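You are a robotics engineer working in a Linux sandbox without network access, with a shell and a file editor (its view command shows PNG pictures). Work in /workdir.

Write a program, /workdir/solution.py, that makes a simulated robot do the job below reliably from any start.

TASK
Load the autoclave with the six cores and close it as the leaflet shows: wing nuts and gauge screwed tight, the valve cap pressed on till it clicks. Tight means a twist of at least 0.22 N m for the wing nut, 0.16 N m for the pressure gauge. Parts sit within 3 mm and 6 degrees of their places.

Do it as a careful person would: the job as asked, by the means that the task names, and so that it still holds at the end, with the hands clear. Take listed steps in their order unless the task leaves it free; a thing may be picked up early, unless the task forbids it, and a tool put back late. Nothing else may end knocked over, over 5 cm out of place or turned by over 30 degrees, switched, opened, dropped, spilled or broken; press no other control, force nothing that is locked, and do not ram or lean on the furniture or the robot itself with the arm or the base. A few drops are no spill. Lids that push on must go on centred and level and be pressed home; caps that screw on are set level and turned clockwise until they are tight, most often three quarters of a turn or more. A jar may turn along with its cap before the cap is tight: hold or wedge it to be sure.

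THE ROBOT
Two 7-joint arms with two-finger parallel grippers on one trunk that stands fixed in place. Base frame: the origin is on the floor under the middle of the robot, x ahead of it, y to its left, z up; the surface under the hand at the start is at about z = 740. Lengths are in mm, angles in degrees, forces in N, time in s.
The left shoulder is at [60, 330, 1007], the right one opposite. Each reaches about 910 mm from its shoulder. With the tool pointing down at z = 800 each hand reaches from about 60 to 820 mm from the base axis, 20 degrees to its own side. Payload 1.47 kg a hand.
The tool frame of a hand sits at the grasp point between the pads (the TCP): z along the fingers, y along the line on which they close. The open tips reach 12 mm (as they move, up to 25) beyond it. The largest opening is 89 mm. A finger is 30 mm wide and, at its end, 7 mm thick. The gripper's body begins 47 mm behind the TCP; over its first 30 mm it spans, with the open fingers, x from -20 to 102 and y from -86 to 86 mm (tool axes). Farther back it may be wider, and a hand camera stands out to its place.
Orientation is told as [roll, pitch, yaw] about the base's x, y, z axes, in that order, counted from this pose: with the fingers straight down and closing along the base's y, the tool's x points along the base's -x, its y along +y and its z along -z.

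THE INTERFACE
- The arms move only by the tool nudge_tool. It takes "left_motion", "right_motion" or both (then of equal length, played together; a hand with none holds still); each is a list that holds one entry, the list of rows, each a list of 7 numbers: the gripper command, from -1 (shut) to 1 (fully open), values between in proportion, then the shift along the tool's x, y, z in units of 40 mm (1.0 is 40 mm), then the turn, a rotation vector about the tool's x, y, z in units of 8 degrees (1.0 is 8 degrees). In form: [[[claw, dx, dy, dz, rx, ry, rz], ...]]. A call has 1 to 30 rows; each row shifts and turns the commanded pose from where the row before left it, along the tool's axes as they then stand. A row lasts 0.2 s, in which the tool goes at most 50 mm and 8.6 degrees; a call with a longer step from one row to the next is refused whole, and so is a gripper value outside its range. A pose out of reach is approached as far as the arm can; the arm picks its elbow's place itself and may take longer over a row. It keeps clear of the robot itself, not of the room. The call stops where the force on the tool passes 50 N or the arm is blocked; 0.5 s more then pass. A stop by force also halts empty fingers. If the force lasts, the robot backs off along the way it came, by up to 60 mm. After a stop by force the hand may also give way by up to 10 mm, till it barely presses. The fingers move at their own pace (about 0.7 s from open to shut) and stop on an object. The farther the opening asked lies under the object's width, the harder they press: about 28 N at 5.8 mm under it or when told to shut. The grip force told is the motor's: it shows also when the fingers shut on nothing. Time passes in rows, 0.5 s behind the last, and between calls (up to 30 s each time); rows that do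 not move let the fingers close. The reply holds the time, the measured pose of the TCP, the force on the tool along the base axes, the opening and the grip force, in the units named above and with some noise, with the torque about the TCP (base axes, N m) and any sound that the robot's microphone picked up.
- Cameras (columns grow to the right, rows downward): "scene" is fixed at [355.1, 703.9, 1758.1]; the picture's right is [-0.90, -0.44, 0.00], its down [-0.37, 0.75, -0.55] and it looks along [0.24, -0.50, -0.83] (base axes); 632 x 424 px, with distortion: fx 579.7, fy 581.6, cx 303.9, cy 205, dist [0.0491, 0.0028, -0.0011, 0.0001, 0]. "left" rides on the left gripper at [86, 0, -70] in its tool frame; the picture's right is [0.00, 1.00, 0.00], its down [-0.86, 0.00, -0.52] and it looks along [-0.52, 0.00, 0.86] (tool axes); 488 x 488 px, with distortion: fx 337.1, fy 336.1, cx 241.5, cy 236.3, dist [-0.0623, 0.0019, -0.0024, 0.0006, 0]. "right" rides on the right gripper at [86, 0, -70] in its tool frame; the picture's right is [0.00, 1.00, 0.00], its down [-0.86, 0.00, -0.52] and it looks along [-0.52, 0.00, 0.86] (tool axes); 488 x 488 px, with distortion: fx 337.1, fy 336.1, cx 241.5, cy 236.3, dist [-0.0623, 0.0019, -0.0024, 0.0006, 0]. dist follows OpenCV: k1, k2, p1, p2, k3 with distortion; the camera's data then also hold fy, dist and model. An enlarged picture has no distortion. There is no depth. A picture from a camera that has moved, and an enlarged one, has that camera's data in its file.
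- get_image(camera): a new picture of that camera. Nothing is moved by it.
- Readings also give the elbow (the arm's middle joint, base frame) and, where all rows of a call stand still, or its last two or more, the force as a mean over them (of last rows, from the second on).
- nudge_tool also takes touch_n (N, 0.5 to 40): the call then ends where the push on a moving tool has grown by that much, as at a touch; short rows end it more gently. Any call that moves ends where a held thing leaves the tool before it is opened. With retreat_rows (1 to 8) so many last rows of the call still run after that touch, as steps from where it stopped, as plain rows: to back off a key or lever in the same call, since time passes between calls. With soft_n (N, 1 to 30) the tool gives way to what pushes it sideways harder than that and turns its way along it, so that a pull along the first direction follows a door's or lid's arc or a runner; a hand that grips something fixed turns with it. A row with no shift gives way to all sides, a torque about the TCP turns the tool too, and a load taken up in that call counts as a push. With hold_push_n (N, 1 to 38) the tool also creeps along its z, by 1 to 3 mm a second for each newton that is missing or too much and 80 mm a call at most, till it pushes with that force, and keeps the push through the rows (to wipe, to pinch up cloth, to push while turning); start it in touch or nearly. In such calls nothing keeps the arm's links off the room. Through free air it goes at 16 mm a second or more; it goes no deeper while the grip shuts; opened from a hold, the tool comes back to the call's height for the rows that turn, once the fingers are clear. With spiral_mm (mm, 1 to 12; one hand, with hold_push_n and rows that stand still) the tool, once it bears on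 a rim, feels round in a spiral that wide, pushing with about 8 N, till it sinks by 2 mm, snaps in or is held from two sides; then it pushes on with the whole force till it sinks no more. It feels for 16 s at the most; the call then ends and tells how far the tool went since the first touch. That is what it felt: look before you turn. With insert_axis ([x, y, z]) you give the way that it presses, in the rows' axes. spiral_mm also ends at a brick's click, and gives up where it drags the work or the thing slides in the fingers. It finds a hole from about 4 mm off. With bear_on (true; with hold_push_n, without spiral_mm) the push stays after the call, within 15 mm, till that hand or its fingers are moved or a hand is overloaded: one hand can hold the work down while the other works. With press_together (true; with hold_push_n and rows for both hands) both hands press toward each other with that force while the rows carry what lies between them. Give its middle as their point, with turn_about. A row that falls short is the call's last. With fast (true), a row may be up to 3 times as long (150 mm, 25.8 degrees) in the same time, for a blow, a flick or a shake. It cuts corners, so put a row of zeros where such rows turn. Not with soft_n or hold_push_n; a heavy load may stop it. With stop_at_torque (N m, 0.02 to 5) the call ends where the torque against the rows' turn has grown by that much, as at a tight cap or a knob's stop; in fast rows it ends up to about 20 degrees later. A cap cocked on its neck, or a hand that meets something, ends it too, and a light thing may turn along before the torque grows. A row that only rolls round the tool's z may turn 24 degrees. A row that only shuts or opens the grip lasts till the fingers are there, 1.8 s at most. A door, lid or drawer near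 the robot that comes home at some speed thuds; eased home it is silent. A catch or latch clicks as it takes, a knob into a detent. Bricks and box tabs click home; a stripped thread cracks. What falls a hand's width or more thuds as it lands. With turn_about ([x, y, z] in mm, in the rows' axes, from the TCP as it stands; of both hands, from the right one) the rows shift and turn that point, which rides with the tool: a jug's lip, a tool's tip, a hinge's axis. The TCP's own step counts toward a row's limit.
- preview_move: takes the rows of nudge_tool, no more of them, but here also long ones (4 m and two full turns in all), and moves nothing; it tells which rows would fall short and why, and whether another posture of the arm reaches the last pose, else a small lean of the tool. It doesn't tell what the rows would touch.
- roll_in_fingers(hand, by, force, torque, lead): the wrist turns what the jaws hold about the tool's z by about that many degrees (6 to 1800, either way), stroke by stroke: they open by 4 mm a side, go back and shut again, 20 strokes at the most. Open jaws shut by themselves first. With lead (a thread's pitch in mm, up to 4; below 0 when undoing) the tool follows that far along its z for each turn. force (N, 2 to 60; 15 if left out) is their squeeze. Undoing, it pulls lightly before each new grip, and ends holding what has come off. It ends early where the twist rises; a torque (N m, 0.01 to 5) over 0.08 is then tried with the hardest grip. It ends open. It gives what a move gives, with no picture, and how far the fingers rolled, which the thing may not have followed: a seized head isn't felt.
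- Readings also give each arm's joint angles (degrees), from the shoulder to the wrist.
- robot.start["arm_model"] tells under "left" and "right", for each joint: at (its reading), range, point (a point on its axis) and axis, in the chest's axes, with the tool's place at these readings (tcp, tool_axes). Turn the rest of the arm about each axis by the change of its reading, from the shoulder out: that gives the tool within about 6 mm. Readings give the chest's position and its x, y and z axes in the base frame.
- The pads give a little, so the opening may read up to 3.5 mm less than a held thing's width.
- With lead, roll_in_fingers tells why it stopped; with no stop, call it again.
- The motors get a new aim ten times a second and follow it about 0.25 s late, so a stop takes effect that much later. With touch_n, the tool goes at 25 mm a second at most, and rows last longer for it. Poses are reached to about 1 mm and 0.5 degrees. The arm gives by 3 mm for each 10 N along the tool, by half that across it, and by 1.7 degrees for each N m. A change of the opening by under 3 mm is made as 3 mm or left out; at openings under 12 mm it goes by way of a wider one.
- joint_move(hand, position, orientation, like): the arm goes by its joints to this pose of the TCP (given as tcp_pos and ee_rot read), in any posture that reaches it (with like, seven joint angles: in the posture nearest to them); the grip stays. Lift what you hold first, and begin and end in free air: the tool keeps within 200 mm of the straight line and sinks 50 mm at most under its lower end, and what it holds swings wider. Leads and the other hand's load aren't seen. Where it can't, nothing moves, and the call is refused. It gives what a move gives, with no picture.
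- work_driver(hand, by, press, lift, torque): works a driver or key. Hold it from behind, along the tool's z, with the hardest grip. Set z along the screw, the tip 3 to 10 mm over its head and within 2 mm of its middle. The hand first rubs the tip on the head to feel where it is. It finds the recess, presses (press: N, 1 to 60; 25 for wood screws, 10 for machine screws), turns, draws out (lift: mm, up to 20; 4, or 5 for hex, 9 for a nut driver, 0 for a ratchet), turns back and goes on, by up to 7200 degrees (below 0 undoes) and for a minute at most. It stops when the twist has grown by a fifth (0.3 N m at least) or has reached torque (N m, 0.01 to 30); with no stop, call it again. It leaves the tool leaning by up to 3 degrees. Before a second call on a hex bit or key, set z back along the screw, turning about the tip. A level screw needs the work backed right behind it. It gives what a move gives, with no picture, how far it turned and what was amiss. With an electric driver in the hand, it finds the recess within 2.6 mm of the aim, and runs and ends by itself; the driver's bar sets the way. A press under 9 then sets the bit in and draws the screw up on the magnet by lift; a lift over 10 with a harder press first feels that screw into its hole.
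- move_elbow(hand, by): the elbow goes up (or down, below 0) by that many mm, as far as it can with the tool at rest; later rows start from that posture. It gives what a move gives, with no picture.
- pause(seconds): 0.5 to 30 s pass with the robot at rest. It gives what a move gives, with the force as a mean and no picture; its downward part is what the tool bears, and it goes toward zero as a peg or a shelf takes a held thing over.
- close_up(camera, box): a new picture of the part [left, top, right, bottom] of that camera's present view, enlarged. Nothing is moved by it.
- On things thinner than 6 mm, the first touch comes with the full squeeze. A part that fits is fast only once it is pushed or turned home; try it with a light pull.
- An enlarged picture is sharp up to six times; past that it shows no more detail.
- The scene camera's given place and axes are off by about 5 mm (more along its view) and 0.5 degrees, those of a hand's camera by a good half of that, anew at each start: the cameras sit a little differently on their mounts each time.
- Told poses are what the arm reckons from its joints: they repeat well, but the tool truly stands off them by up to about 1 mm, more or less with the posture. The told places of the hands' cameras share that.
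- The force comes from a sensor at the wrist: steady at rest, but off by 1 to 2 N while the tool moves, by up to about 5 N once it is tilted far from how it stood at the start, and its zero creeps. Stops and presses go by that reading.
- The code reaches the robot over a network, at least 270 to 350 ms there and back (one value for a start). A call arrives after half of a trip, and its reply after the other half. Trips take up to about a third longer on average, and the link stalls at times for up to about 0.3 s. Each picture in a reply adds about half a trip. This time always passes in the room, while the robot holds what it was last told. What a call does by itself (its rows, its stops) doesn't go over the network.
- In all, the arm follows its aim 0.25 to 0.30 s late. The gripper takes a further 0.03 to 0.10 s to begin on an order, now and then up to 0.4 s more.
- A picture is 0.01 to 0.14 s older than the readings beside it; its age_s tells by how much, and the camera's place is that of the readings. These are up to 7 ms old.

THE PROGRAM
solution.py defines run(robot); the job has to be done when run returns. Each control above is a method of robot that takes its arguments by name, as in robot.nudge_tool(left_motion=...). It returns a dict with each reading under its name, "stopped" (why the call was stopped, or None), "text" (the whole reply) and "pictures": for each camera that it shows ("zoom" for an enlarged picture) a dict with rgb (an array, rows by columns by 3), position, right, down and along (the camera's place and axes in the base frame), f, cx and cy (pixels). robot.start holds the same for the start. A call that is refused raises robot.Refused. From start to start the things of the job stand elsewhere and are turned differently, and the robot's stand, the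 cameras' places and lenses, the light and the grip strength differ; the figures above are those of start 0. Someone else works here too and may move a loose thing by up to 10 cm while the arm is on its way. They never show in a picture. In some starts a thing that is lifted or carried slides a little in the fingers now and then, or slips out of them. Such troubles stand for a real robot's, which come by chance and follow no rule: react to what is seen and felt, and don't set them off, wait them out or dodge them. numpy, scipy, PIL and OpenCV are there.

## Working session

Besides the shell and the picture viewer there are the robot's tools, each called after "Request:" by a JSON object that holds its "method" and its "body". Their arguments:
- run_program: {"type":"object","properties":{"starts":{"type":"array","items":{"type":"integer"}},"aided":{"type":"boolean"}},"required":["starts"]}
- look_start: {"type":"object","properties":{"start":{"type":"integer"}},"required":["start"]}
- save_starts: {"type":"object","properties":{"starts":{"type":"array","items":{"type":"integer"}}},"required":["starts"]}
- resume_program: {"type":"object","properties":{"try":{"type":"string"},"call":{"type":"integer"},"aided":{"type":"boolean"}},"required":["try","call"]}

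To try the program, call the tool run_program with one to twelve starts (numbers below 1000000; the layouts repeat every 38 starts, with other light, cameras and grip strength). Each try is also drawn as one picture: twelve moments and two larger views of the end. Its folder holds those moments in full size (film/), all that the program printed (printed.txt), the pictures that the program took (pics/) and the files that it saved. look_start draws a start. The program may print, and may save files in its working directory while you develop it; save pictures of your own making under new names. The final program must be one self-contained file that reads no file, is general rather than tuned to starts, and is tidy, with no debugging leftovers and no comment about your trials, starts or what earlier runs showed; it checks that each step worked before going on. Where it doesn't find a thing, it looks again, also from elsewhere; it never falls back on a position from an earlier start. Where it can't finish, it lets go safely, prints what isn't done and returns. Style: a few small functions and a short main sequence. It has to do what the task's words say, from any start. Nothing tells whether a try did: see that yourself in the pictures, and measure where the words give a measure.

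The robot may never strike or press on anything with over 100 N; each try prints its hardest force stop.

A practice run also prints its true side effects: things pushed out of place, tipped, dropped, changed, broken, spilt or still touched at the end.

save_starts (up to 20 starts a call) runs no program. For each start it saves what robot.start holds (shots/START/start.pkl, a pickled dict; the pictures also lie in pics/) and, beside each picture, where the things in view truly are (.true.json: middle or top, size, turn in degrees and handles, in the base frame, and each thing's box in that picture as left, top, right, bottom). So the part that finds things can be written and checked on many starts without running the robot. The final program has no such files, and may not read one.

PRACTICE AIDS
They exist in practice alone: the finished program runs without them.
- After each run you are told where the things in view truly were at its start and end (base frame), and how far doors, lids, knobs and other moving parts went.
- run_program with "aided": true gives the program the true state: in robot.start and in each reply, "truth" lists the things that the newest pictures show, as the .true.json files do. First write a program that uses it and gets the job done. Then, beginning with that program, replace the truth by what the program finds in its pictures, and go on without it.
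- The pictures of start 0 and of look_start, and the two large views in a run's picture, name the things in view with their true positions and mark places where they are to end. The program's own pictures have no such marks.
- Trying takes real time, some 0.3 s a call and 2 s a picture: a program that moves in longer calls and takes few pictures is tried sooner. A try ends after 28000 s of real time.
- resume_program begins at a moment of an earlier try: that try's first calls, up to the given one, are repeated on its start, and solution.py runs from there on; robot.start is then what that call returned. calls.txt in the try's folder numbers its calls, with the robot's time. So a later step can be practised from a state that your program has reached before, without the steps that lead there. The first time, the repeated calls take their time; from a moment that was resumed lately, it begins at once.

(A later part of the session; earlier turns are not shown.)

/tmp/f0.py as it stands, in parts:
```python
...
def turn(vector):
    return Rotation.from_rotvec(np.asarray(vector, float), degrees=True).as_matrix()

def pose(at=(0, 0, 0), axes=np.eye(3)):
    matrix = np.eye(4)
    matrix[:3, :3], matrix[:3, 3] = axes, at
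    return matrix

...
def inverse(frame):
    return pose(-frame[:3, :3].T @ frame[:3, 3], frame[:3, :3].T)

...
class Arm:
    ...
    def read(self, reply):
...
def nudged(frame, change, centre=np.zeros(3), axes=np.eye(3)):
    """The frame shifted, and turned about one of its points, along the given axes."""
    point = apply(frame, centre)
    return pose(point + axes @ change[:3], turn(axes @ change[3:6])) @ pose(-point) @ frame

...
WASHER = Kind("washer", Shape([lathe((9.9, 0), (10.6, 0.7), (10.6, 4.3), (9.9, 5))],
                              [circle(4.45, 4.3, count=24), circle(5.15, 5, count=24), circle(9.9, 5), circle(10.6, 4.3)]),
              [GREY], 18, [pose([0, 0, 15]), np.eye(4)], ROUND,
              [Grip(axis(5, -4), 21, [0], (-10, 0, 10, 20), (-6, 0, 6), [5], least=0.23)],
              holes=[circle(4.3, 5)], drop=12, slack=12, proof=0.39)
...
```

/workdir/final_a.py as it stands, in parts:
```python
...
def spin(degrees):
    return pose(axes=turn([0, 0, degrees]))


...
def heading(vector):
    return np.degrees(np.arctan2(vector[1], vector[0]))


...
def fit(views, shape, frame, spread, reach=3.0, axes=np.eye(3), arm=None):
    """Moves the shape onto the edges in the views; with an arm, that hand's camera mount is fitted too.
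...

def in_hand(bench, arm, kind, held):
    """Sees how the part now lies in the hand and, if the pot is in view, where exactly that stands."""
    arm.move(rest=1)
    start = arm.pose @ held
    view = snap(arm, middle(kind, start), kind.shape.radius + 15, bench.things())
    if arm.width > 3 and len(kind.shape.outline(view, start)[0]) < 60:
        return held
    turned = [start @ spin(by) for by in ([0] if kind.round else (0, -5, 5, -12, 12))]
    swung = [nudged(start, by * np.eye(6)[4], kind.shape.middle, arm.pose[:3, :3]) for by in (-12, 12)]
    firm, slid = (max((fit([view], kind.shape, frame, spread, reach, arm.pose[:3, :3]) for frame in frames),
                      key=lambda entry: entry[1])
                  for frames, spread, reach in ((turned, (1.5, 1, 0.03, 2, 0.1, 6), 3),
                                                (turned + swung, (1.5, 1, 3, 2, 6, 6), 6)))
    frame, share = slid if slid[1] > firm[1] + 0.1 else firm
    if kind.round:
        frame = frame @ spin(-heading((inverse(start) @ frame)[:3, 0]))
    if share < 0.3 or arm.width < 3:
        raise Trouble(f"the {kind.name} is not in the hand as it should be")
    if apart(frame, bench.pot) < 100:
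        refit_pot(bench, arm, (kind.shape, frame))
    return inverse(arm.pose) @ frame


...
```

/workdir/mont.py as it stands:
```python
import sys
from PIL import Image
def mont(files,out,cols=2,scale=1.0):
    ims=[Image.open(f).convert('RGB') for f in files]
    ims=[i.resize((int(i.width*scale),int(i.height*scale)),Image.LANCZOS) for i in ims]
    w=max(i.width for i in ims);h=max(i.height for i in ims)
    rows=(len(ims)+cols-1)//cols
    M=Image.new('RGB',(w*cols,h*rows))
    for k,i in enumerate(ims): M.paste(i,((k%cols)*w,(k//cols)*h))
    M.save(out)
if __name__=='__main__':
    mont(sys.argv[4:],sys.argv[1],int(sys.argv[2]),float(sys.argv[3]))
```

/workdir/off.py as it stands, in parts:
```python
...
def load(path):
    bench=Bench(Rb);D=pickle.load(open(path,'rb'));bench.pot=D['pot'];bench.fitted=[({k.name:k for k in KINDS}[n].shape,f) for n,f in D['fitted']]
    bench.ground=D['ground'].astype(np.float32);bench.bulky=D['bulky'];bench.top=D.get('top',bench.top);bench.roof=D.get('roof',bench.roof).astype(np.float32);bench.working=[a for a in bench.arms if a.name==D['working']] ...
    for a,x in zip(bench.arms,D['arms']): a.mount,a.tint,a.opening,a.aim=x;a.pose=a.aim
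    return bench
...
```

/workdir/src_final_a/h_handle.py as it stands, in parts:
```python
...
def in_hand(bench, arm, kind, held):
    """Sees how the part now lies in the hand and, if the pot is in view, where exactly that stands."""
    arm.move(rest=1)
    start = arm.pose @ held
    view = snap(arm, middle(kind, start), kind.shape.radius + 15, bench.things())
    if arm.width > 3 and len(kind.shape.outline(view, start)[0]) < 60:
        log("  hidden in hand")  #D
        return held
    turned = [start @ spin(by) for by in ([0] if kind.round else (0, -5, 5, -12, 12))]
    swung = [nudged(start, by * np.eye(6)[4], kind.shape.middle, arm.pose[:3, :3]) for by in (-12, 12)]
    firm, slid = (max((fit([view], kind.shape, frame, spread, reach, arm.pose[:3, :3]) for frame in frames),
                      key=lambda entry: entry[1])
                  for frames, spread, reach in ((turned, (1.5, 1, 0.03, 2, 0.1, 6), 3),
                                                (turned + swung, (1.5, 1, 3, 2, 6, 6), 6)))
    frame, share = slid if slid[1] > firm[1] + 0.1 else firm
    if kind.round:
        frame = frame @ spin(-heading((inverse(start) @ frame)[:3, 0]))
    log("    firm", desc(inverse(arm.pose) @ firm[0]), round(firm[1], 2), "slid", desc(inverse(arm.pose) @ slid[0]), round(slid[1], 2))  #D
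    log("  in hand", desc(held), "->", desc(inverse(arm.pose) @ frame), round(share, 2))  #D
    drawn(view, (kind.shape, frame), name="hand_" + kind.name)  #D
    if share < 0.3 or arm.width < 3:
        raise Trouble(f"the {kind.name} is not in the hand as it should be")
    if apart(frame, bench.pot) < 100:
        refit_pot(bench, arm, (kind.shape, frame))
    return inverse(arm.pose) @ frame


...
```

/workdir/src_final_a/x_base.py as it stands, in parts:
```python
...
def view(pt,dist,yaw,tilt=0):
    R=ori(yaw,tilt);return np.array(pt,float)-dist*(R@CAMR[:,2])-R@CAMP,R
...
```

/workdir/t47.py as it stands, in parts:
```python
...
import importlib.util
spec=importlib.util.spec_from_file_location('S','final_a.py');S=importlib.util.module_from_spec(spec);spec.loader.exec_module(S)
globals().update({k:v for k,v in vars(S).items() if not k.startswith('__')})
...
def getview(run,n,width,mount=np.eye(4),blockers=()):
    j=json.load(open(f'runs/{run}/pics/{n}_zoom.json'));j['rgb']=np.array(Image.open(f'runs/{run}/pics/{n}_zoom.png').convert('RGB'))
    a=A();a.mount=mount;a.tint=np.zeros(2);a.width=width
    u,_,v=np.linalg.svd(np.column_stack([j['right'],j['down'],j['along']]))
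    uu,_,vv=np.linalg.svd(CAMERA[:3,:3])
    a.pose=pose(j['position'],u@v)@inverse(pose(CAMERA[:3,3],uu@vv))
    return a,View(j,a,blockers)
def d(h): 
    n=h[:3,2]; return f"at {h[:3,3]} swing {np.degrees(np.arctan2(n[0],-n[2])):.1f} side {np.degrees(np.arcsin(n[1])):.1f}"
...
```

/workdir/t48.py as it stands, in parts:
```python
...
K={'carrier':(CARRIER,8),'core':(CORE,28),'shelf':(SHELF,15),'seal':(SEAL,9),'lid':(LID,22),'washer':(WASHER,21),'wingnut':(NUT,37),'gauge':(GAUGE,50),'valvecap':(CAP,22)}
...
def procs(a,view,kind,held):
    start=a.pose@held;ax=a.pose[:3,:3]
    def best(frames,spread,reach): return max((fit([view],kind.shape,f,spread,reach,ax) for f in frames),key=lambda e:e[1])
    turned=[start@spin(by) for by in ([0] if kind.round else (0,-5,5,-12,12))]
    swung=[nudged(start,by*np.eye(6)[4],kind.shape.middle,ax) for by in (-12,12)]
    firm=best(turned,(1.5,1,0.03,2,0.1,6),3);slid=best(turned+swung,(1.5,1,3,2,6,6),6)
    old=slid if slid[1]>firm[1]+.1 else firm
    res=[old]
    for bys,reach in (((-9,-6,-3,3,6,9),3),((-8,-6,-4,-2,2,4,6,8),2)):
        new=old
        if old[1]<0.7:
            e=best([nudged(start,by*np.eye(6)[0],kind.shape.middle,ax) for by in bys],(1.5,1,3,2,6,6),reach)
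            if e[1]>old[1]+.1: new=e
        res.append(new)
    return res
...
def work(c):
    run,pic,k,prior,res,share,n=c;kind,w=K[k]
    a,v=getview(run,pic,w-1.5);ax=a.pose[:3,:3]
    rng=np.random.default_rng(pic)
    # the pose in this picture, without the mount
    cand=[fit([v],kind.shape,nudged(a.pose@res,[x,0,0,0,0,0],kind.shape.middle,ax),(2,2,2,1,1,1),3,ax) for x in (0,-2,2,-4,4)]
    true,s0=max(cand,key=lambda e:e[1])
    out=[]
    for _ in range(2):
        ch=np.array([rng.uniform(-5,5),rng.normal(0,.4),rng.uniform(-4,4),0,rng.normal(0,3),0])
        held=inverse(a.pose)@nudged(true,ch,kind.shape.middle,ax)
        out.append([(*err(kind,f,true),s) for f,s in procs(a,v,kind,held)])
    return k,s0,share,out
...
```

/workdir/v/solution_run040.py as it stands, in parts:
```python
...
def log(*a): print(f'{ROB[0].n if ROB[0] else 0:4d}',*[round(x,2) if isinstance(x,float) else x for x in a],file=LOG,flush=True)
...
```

```bash
cd /workdir; cat > t49.py <<'E'
from t48 import *
C=pickle.load(open('hand_cases.pkl','rb'))
def w2(c):
    run,pic,k,prior,res,share,n=c;kind,w=K[k]
    a,v=getview(run,pic,w-1.5)
    t=time.time();r=procs(a,v,kind,res)
    return f"{run} {n} {k} logged {share} | "+' | '.join(f"{d(inverse(a.pose)@f)} {s:.2f}" for f,s in r)+f" {time.time()-t:.1f}s"
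if __name__=='__main__':
    with Pool(2) as p:
        for l in p.map(w2,[c for c in C if c[5]<0.63 and c[2] not in('shelf',) or c[5]<0.6]): print(l)
    for n in (597,602,607):
        a,v=getview('067_start295',n,19.5)
        for held in (pose([0,0,20],np.diag([-1.,1,-1])),pose([1.8,-1.5,19],np.diag([-1.,1,-1])@turn([0,-7,0])),pose([1.8,-1.5,19],np.diag([-1.,1,-1])@turn([0,7,0]))):
            print(n,' | '.join(f"{d(inverse(a.pose)@f)} {s:.2f}" for f,s in procs(a,v,WASHER,held)))
E
OMP_NUM_THREADS=1 OPENBLAS_NUM_THREADS=1 timeout 500 python3 t49.py
```

```text
060_start21 285 core logged 0.62 | at [ 3.88 -2.6  48.05] swing 14.6 side -0.4 0.58 | at [ 3.88 -2.6  48.05] swing 14.6 side -0.4 0.58 | at [ 3.88 -2.6  48.05] swing 14.6 side -0.4 0.58 0.5s
060_start21 289 core logged 0.59 | at [ 3.92 -2.6  47.99] swing 14.6 side -0.6 0.62 | at [ 3.92 -2.6  47.99] swing 14.6 side -0.6 0.62 | at [ 3.92 -2.6  47.99] swing 14.6 side -0.6 0.62 0.5s
060_start21 635 washer logged 0.54 | at [-2.1  -2.31 15.39] swing 9.6 side 2.3 0.48 | at [-8.2  -2.57 19.44] swing -0.2 side 1.0 0.81 | at [-2.1  -2.31 15.39] swing 9.6 side 2.3 0.48 0.6s
060_start21 640 washer logged 0.52 | at [-4.68 -2.44 17.3 ] swing 7.8 side 0.9 0.47 | at [-4.68 -2.44 17.3 ] swing 7.8 side 0.9 0.47 | at [-4.68 -2.44 17.3 ] swing 7.8 side 0.9 0.47 0.6s
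060_start22 94 carrier logged 0.58 | at [ 2.18 -2.26 77.16] swing 0.0 side 2.7 0.58 | at [ 2.18 -2.26 77.16] swing 0.0 side 2.7 0.58 | at [ 2.18 -2.26 77.16] swing 0.0 side 2.7 0.58 1.3s
060_start24 663 washer logged 0.56 | at [ 3.17 -0.08 23.43] swing 8.7 side -0.3 0.89 | at [ 3.17 -0.08 23.43] swing 8.7 side -0.3 0.89 | at [ 3.17 -0.08 23.43] swing 8.7 side -0.3 0.89 0.1s
064_start191 296 shelf logged 0.57 | at [-1.61  1.2  43.06] swing 3.0 side -0.4 0.67 | at [-1.61  1.2  43.06] swing 3.0 side -0.4 0.67 | at [-1.61  1.2  43.06] swing 3.0 side -0.4 0.67 1.6s
064_start195 93 carrier logged 0.59 | at [ 2.51 -1.16 78.3 ] swing -0.2 side -0.1 0.52 | at [ 2.51 -1.16 78.3 ] swing -0.2 side -0.1 0.52 | at [ 2.51 -1.16 78.3 ] swing -0.2 side -0.1 0.52 1.2s
064_start195 97 carrier logged 0.6 | at [ 2.56 -1.28 78.3 ] swing -0.2 side 0.3 0.51 | at [ 2.56 -1.28 78.3 ] swing -0.2 side 0.3 0.51 | at [ 2.56 -1.28 78.3 ] swing -0.2 side 0.3 0.51 1.2s
064_start203 538 core logged 0.5 | at [14.87  1.59 33.16] swing 10.2 side 1.6 0.90 | at [14.87  1.59 33.16] swing 10.2 side 1.6 0.90 | at [14.87  1.59 33.16] swing 10.2 side 1.6 0.90 0.1s
066_start240 290 shelf logged 0.55 | at [-2.68  0.81 39.  ] swing 0.1 side 0.8 0.55 | at [-2.68  0.81 39.  ] swing 0.1 side 0.8 0.55 | at [-2.68  0.81 39.  ] swing 0.1 side 0.8 0.55 1.4s
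066_start240 296 shelf logged 0.52 | at [-2.8   0.78 39.01] swing 0.3 side 0.8 0.54 | at [-2.8   0.78 39.01] swing 0.3 side 0.8 0.54 | at [-2.8   0.78 39.01] swing 0.3 side 0.8 0.54 1.4s
066_start240 711 washer logged 0.56 | at [ 4.5   0.81 23.99] swing 9.3 side 0.0 0.81 | at [ 4.5   0.81 23.99] swing 9.3 side 0.0 0.81 | at [ 4.5   0.81 23.99] swing 9.3 side 0.0 0.81 0.1s
597 at [-2.05 -1.59 21.72] swing -1.4 side -0.2 0.77 | at [-2.05 -1.59 21.72] swing -1.4 side -0.2 0.77 | at [-2.05 -1.59 21.72] swing -1.4 side -0.2 0.77
597 at [ 1.79 -1.5  19.01] swing 6.9 side -0.8 0.42 | at [-2.18 -1.59 21.84] swing -1.3 side -0.2 0.77 | at [-2.28 -1.59 21.93] swing -1.2 side -0.2 0.77
597 at [-1.89 -1.59 21.57] swing -1.5 side -0.2 0.78 | at [-1.89 -1.59 21.57] swing -1.5 side -0.2 0.78 | at [-1.89 -1.59 21.57] swing -1.5 side -0.2 0.78
602 at [ 1.22 -1.48 16.35] swing 6.3 side -0.1 0.46 | at [-2.91 -1.58 19.21] swing -0.9 side 0.0 0.85 | at [-2.91 -1.58 19.2 ] swing -0.9 side 0.0 0.85
602 at [-1.85 -1.84 18.99] swing 6.9 side -3.9 0.39 | at [-2.75 -1.59 19.06] swing -1.0 side 0.0 0.84 | at [-2.89 -1.59 19.19] swing -0.9 side 0.0 0.85
602 at [ 2.35 -1.75 15.51] swing 7.9 side -3.8 0.41 | at [-2.74 -1.59 19.05] swing -1.1 side 0.0 0.85 | at [-2.61 -1.59 18.93] swing -1.2 side 0.0 0.85
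607 at [ 1.03 -1.49 16.53] swing 6.5 side -0.0 0.46 | at [-2.64 -1.58 18.97] swing -1.2 side 0.1 0.86 | at [-2.6  -1.59 18.93] swing -1.2 side 0.1 0.86
607 at [-1.84 -1.84 18.99] swing 6.9 side -3.8 0.39 | at [-2.74 -1.59 19.06] swing -1.1 side 0.0 0.85 | at [-2.76 -1.59 19.08] swing -1.1 side 0.1 0.86
607 at [ 2.08 -1.75 15.79] swing 8.4 side -3.9 0.41 | at [-2.52 -1.59 18.86] swing -1.3 side 0.1 0.85 | at [-2.75 -1.58 19.07] swing -1.1 side 0.1 0.86
```

```bash
cd /workdir; python3 - <<'E'
s=open('t48.py').read()
s=s.replace("for bys,reach in (((-9,-6,-3,3,6,9),3),((-8,-6,-4,-2,2,4,6,8),2)):","for bys,reach in ((list(product(range(-9,10,3),(-9,0,9))),3),(list(product(range(-8,9,2),(-9,0,9))),2.5)):")
s=s.replace("nudged(start,by*np.eye(6)[0],kind.shape.middle,ax) for by in bys","nudged(start,[by,0,0,0,sw,0],kind.shape.middle,ax) for by,sw in bys")
s=s.replace("rng.normal(0,3)","rng.normal(0,5)")
open('t48.py','w').write(s)
E
export OMP_NUM_THREADS=1 OPENBLAS_NUM_THREADS=1; timeout 200 python3 t49.py | grep -v "^597\|^607" | cut -c1-230; timeout 370 python3 t48.py
```

```text
060_start21 285 core logged 0.62 | at [ 3.88 -2.6  48.05] swing 14.6 side -0.4 0.58 | at [ 3.37 -2.6  49.71] swing 10.6 side 0.2 0.75 | at [ 3.88 -2.6  48.05] swing 14.6 side -0.4 0.58 1.6s
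060_start21 289 core logged 0.59 | at [ 3.92 -2.6  47.99] swing 14.6 side -0.6 0.62 | at [ 3.36 -2.64 49.72] swing 10.6 side 0.3 0.77 | at [ 3.92 -2.6  47.99] swing 14.6 side -0.6 0.62 1.7s
060_start21 635 washer logged 0.54 | at [-2.1  -2.31 15.39] swing 9.6 side 2.3 0.48 | at [-8.2  -2.57 19.44] swing -0.2 side 1.0 0.81 | at [-8.07 -2.57 19.33] swing -0.2 side 1.0 0.80 1.8s
060_start21 640 washer logged 0.52 | at [-4.68 -2.44 17.3 ] swing 7.8 side 0.9 0.47 | at [-8.15 -2.59 19.39] swing -0.2 side 0.9 0.84 | at [-8.2  -2.6  19.43] swing -0.1 side 1.0 0.83 1.8s
060_start22 94 carrier logged 0.58 | at [ 2.18 -2.26 77.16] swing 0.0 side 2.7 0.58 | at [ 2.18 -2.26 77.16] swing 0.0 side 2.7 0.58 | at [ 2.18 -2.26 77.16] swing 0.0 side 2.7 0.58 3.2s
060_start24 663 washer logged 0.56 | at [ 3.17 -0.08 23.43] swing 8.7 side -0.3 0.89 | at [ 3.17 -0.08 23.43] swing 8.7 side -0.3 0.89 | at [ 3.17 -0.08 23.43] swing 8.7 side -0.3 0.89 0.2s
064_start191 296 shelf logged 0.57 | at [-1.61  1.2  43.06] swing 3.0 side -0.4 0.67 | at [-1.61  1.2  43.06] swing 3.0 side -0.4 0.67 | at [-1.61  1.2  43.06] swing 3.0 side -0.4 0.67 3.7s
064_start195 93 carrier logged 0.59 | at [ 2.51 -1.16 78.3 ] swing -0.2 side -0.1 0.52 | at [ 2.51 -1.16 78.3 ] swing -0.2 side -0.1 0.52 | at [ 2.51 -1.16 78.3 ] swing -0.2 side -0.1 0.52 3.2s
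064_start195 97 carrier logged 0.6 | at [ 2.56 -1.28 78.3 ] swing -0.2 side 0.3 0.51 | at [ 2.56 -1.28 78.3 ] swing -0.2 side 0.3 0.51 | at [ 2.56 -1.28 78.3 ] swing -0.2 side 0.3 0.51 3.3s
064_start203 538 core logged 0.5 | at [14.87  1.59 33.16] swing 10.2 side 1.6 0.90 | at [14.87  1.59 33.16] swing 10.2 side 1.6 0.90 | at [14.87  1.59 33.16] swing 10.2 side 1.6 0.90 0.1s
066_start240 290 shelf logged 0.55 | at [-2.68  0.81 39.  ] swing 0.1 side 0.8 0.55 | at [-2.68  0.81 39.  ] swing 0.1 side 0.8 0.55 | at [-2.68  0.81 39.  ] swing 0.1 side 0.8 0.55 3.4s
066_start240 296 shelf logged 0.52 | at [-2.8   0.78 39.01] swing 0.3 side 0.8 0.54 | at [-2.8   0.78 39.01] swing 0.3 side 0.8 0.54 | at [-2.8   0.78 39.01] swing 0.3 side 0.8 0.54 3.6s
066_start240 711 washer logged 0.56 | at [ 4.5   0.81 23.99] swing 9.3 side 0.0 0.81 | at [ 4.5   0.81 23.99] swing 9.3 side 0.0 0.81 | at [ 4.5   0.81 23.99] swing 9.3 side 0.0 0.81 0.1s
602 at [ 1.22 -1.48 16.35] swing 6.3 side -0.1 0.46 | at [-3.01 -1.58 19.3 ] swing -0.8 side -0.0 0.85 | at [-2.98 -1.58 19.27] swing -0.9 side -0.0 0.85
602 at [-1.85 -1.84 18.99] swing 6.9 side -3.9 0.39 | at [-3.1  -1.58 19.38] swing -0.8 side 0.0 0.85 | at [-2.95 -1.59 19.24] swing -0.9 side -0.0 0.85
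602 at [ 2.35 -1.75 15.51] swing 7.9 side -3.8 0.41 | at [-2.74 -1.59 19.05] swing -1.1 side 0.0 0.85 | at [-2.74 -1.59 19.05] swing -1.1 side 0.0 0.85
mismatch runs/061_start131 239 16
mismatch runs/062_start131 235 12
mismatch runs/063_start122 283 123
1104
148.62824416160583
carrier 32 bad angle>4: [9 5 6] pos>3: [9 6 7] mean share [0.65 0.68 0.68]
core 32 bad angle>4: [1 0 0] pos>3: [0 0 0] mean share [0.89 0.9  0.9 ]
shelf 32 bad angle>4: [0 0 0] pos>3: [1 0 0] mean share [0.69 0.7  0.7 ]
seal 30 bad angle>4: [3 1 2] pos>3: [6 3 4] mean share [0.76 0.79 0.78]
lid 28 bad angle>4: [0 0 0] pos>3: [0 0 0] mean share [0.74 0.74 0.74]
washer 96 bad angle>4: [29  0  0] pos>3: [32  1  1] mean share [0.72 0.89 0.89]
wingnut 26 bad angle>4: [1 0 0] pos>3: [1 0 0] mean share [0.86 0.88 0.88]
gauge 22 bad angle>4: [3 2 2] pos>3: [1 0 0] mean share [0.84 0.87 0.87]
valvecap 32 bad angle>4: [0 0 0] pos>3: [0 0 0] mean share [0.88 0.88 0.88]
```

```bash
cd /workdir; python3 - <<'E'
from ed import *
old=open('src/h_handle.py').read()
a=old.index('    turned = [start @ spin(by) for by in ([0] if kind.round else (0, -5, 5, -12, 12))]\n    swung')
b=old.index('    if kind.round:\n        frame = frame @ spin(-heading((inverse(start) @ frame)[:3, 0]))')
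new=old[:a]+'    frame, share = fit_held(view, kind, start)\n'+old[b:]
new=''.join(l for l in new.splitlines(True) if 'log("    firm"' not in l)
new=new.replace('def in_hand(bench, arm, kind, held):','''def fit_held(view, kind, start):
    """Fits a part in the jaws. That it has swung or slid there is believed only if it then fits clearly better."""
    axes, firm, loose = view.arm.pose[:3, :3], (1.5, 1, 0.03, 2, 0.1, 6), (1.5, 1, 3, 2, 6, 6)
    turned = [start @ spin(by) for by in ([0] if kind.round else (0, -5, 5, -12, 12))]
    swung, slid = ([nudged(start, [shift, 0, 0, 0, swing, 0], kind.shape.middle, axes) for shift, swing in changes]
                   for changes in (product([0], (-12, 12)), product(range(-9, 10, 3), (-9, 0, 9))))
    best = start, -1
    for starts, spread, reach, enough in ((turned, firm, 3, 0), (turned + swung, loose, 6, 0.9), (slid, loose, 3, 0.7)):
        if best[1] < enough:
            fits = [fit([view], kind.shape, frame, spread, reach, axes) for frame in starts]
            best = max([best] + [entry for entry in fits if entry[1] > best[1] + 0.1], key=lambda entry: entry[1])
    return best


def in_hand(bench, arm, kind, held):''')
open('src/h_handle.py','w').write(new)
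E
./final.sh; diff solution.py final_a.py; cp solution.py final_b.py
cat > t50.py <<'E'
import re
s=open('t47.py').read().replace("final_a.py","final_b.py").split("if __name__")[0]
exec(s)
for n in (597,602,607):
    a,v=getview('067_start295',n,19.5)
    for held in (pose([0,0,20],np.diag([-1.,1,-1])),pose([1.8,-1.5,19],np.diag([-1.,1,-1])@turn([0,-7,0]))):
        f,s=fit_held(v,WASHER,a.pose@held);print(n,d(inverse(a.pose)@f),round(s,2))
E
python3 t50.py; ls runs/067_start299/pics | grep -c png
```

```text
 1577 10686 82277 solution.py
0
1213,1226d1212
< def fit_held(view, kind, start):
<     """Fits a part in the jaws. That it has swung or slid there is believed only if it then fits clearly better."""
<     axes, firm, loose = view.arm.pose[:3, :3], (1.5, 1, 0.03, 2, 0.1, 6), (1.5, 1, 3, 2, 6, 6)
<     turned = [start @ spin(by) for by in ([0] if kind.round else (0, -5, 5, -12, 12))]
<     swung, slid = ([nudged(start, [shift, 0, 0, 0, swing, 0], kind.shape.middle, axes) for shift, swing in changes]
<                    for changes in (product([0], (-12, 12)), product(range(-9, 10, 3), (-9, 0, 9))))
<     best = start, -1
<     for starts, spread, reach, enough in ((turned, firm, 3, 0), (turned + swung, loose, 6, 0.9), (slid, loose, 3, 0.7)):
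<         if best[1] < enough:
<             fits = [fit([view], kind.shape, frame, spread, reach, axes) for frame in starts]
<             best = max([best] + [entry for entry in fits if entry[1] > best[1] + 0.1], key=lambda entry: entry[1])
<     return best
< 
< 
1234c1220,1226
<     frame, share = fit_held(view, kind, start)
---
>     turned = [start @ spin(by) for by in ([0] if kind.round else (0, -5, 5, -12, 12))]
>     swung = [nudged(start, by * np.eye(6)[4], kind.shape.middle, arm.pose[:3, :3]) for by in (-12, 12)]
>     firm, slid = (max((fit([view], kind.shape, frame, spread, reach, arm.pose[:3, :3]) for frame in frames),
>                       key=lambda entry: entry[1])
>                   for frames, spread, reach in ((turned, (1.5, 1, 0.03, 2, 0.1, 6), 3),
>                                                 (turned + swung, (1.5, 1, 3, 2, 6, 6), 6)))
>     frame, share = slid if slid[1] > firm[1] + 0.1 else firm
597 at [-2.05 -1.59 21.72] swing -1.4 side -0.2 0.77
597 at [-2.18 -1.59 21.84] swing -1.3 side -0.2 0.77
602 at [-3.01 -1.58 19.3 ] swing -0.8 side -0.0 0.85
602 at [-3.1  -1.58 19.38] swing -0.8 side 0.0 0.85
607 at [-2.64 -1.58 18.97] swing -1.2 side 0.1 0.86
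607 at [-3.16 -1.58 19.44] swing -0.7 side 0.1 0.85
356
```

View /workdir/runs/067_start299/film.png

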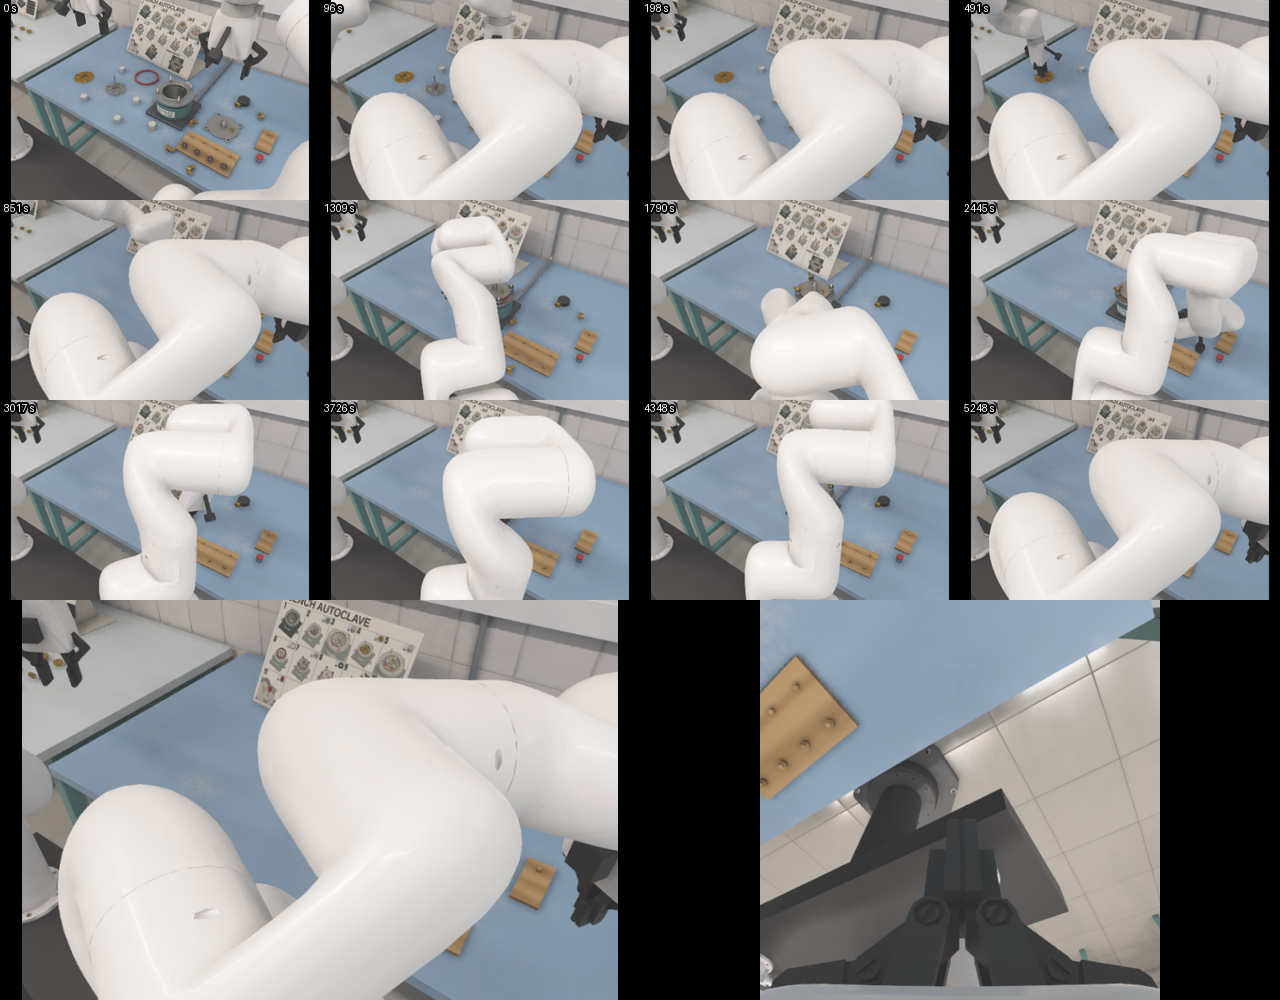

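```bash
cd /workdir; python3 - <<'E'
import os
from mont import mont
d='runs/067_start299'
calls=[(int(l.split()[0]),float(l.split()[1])) for l in open(d+'/calls.txt') if 'close_up' in l]
pics=sorted(int(f.split('_')[0]) for f in os.listdir(d+'/pics') if f.endswith('_zoom.png'))
sel=[(c,p) for c,p in zip(calls,pics) if 2300<c[1]<4500]
print(len(sel),[(int(c[1]),p) for c,p in sel])
mont([f'{d}/pics/{p}_zoom.png' for c,p in sel],'v/a.png',12,0.24)
E
```

```text
130 [(2337, 1162), (2346, 1165), (2353, 1168), (2396, 1182), (2405, 1185), (2412, 1188), (2454, 1203), (2463, 1206), (2470, 1209), (2512, 1223), (2521, 1226), (2528, 1229), (2574, 1247), (2575, 1248), (2581, 1251), (2581, 1252), (2594, 1255), (2603, 1258), (2610, 1261), (2651, 1275), (2660, 1278), (2668, 1281), (2709, 1295), (2718, 1299), (2725, 1302), (2765, 1316), (2768, 1319), (2789, 1322), (2794, 1325), (2835, 1339), (2844, 1342), (2854, 1346), (2898, 1363), (2907, 1366), (2916, 1370), (2961, 1386), (2970, 1389), (2979, 1393), (3023, 1410), (3032, 1413), (3041, 1417), (3087, 1434), (3096, 1437), (3106, 1441), (3151, 1458), (3160, 1461), (3170, 1465), (3215, 1483), (3216, 1484), (3222, 1487), (3222, 1488), (3236, 1491), (3241, 1494), (3283, 1508), (3292, 1511), (3302, 1515), (3345, 1530), (3349, 1533), (3354, 1537), (3398, 1552), (3407, 1555), (3417, 1559), (3461, 1575), (3465, 1578), (3470, 1581), (3514, 1596), (3518, 1599), (3523, 1602), (3566, 1618), (3569, 1621), (3574, 1624), (3618, 1639), (3622, 1642), (3627, 1645), (3669, 1659), (3673, 1662), (3678, 1665), (3723, 1681), (3727, 1685), (3732, 1688), (3778, 1705), (3778, 1706), (3784, 1709), (3785, 1710), (3797, 1713), (3802, 1716), (3846, 1731), (3849, 1734), (3854, 1737), (3896, 1751), (3900, 1754), (3905, 1757), (3948, 1773), (3952, 1776), (3957, 1779), (4000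, 1793), (4003, 1796), (4008, 1799), (4052, 1814), (4056, 1817), (4061, 1820), (4073, 1824), (4088, 1832), (4114, 1846), (4119, 1849), (4130, 1853), (4153, 1865), (4153, 1866), (4160, 1869), (4160, 1870), (4175, 1873), (4180, 1876), (4192, 1879), (4214, 1891), (4214, 1892), (4221, 1895), (4221, 1896), (4236, 1899), (4242, 1902), (4253, 1905), (4274, 1914), (4301, 1927), (4306, 1930), (4319, 1934), (4337, 1942), (4339, 1943), (4356, 1953), (4356, 1954), (4363, 1957), (4363, 1958)]
```

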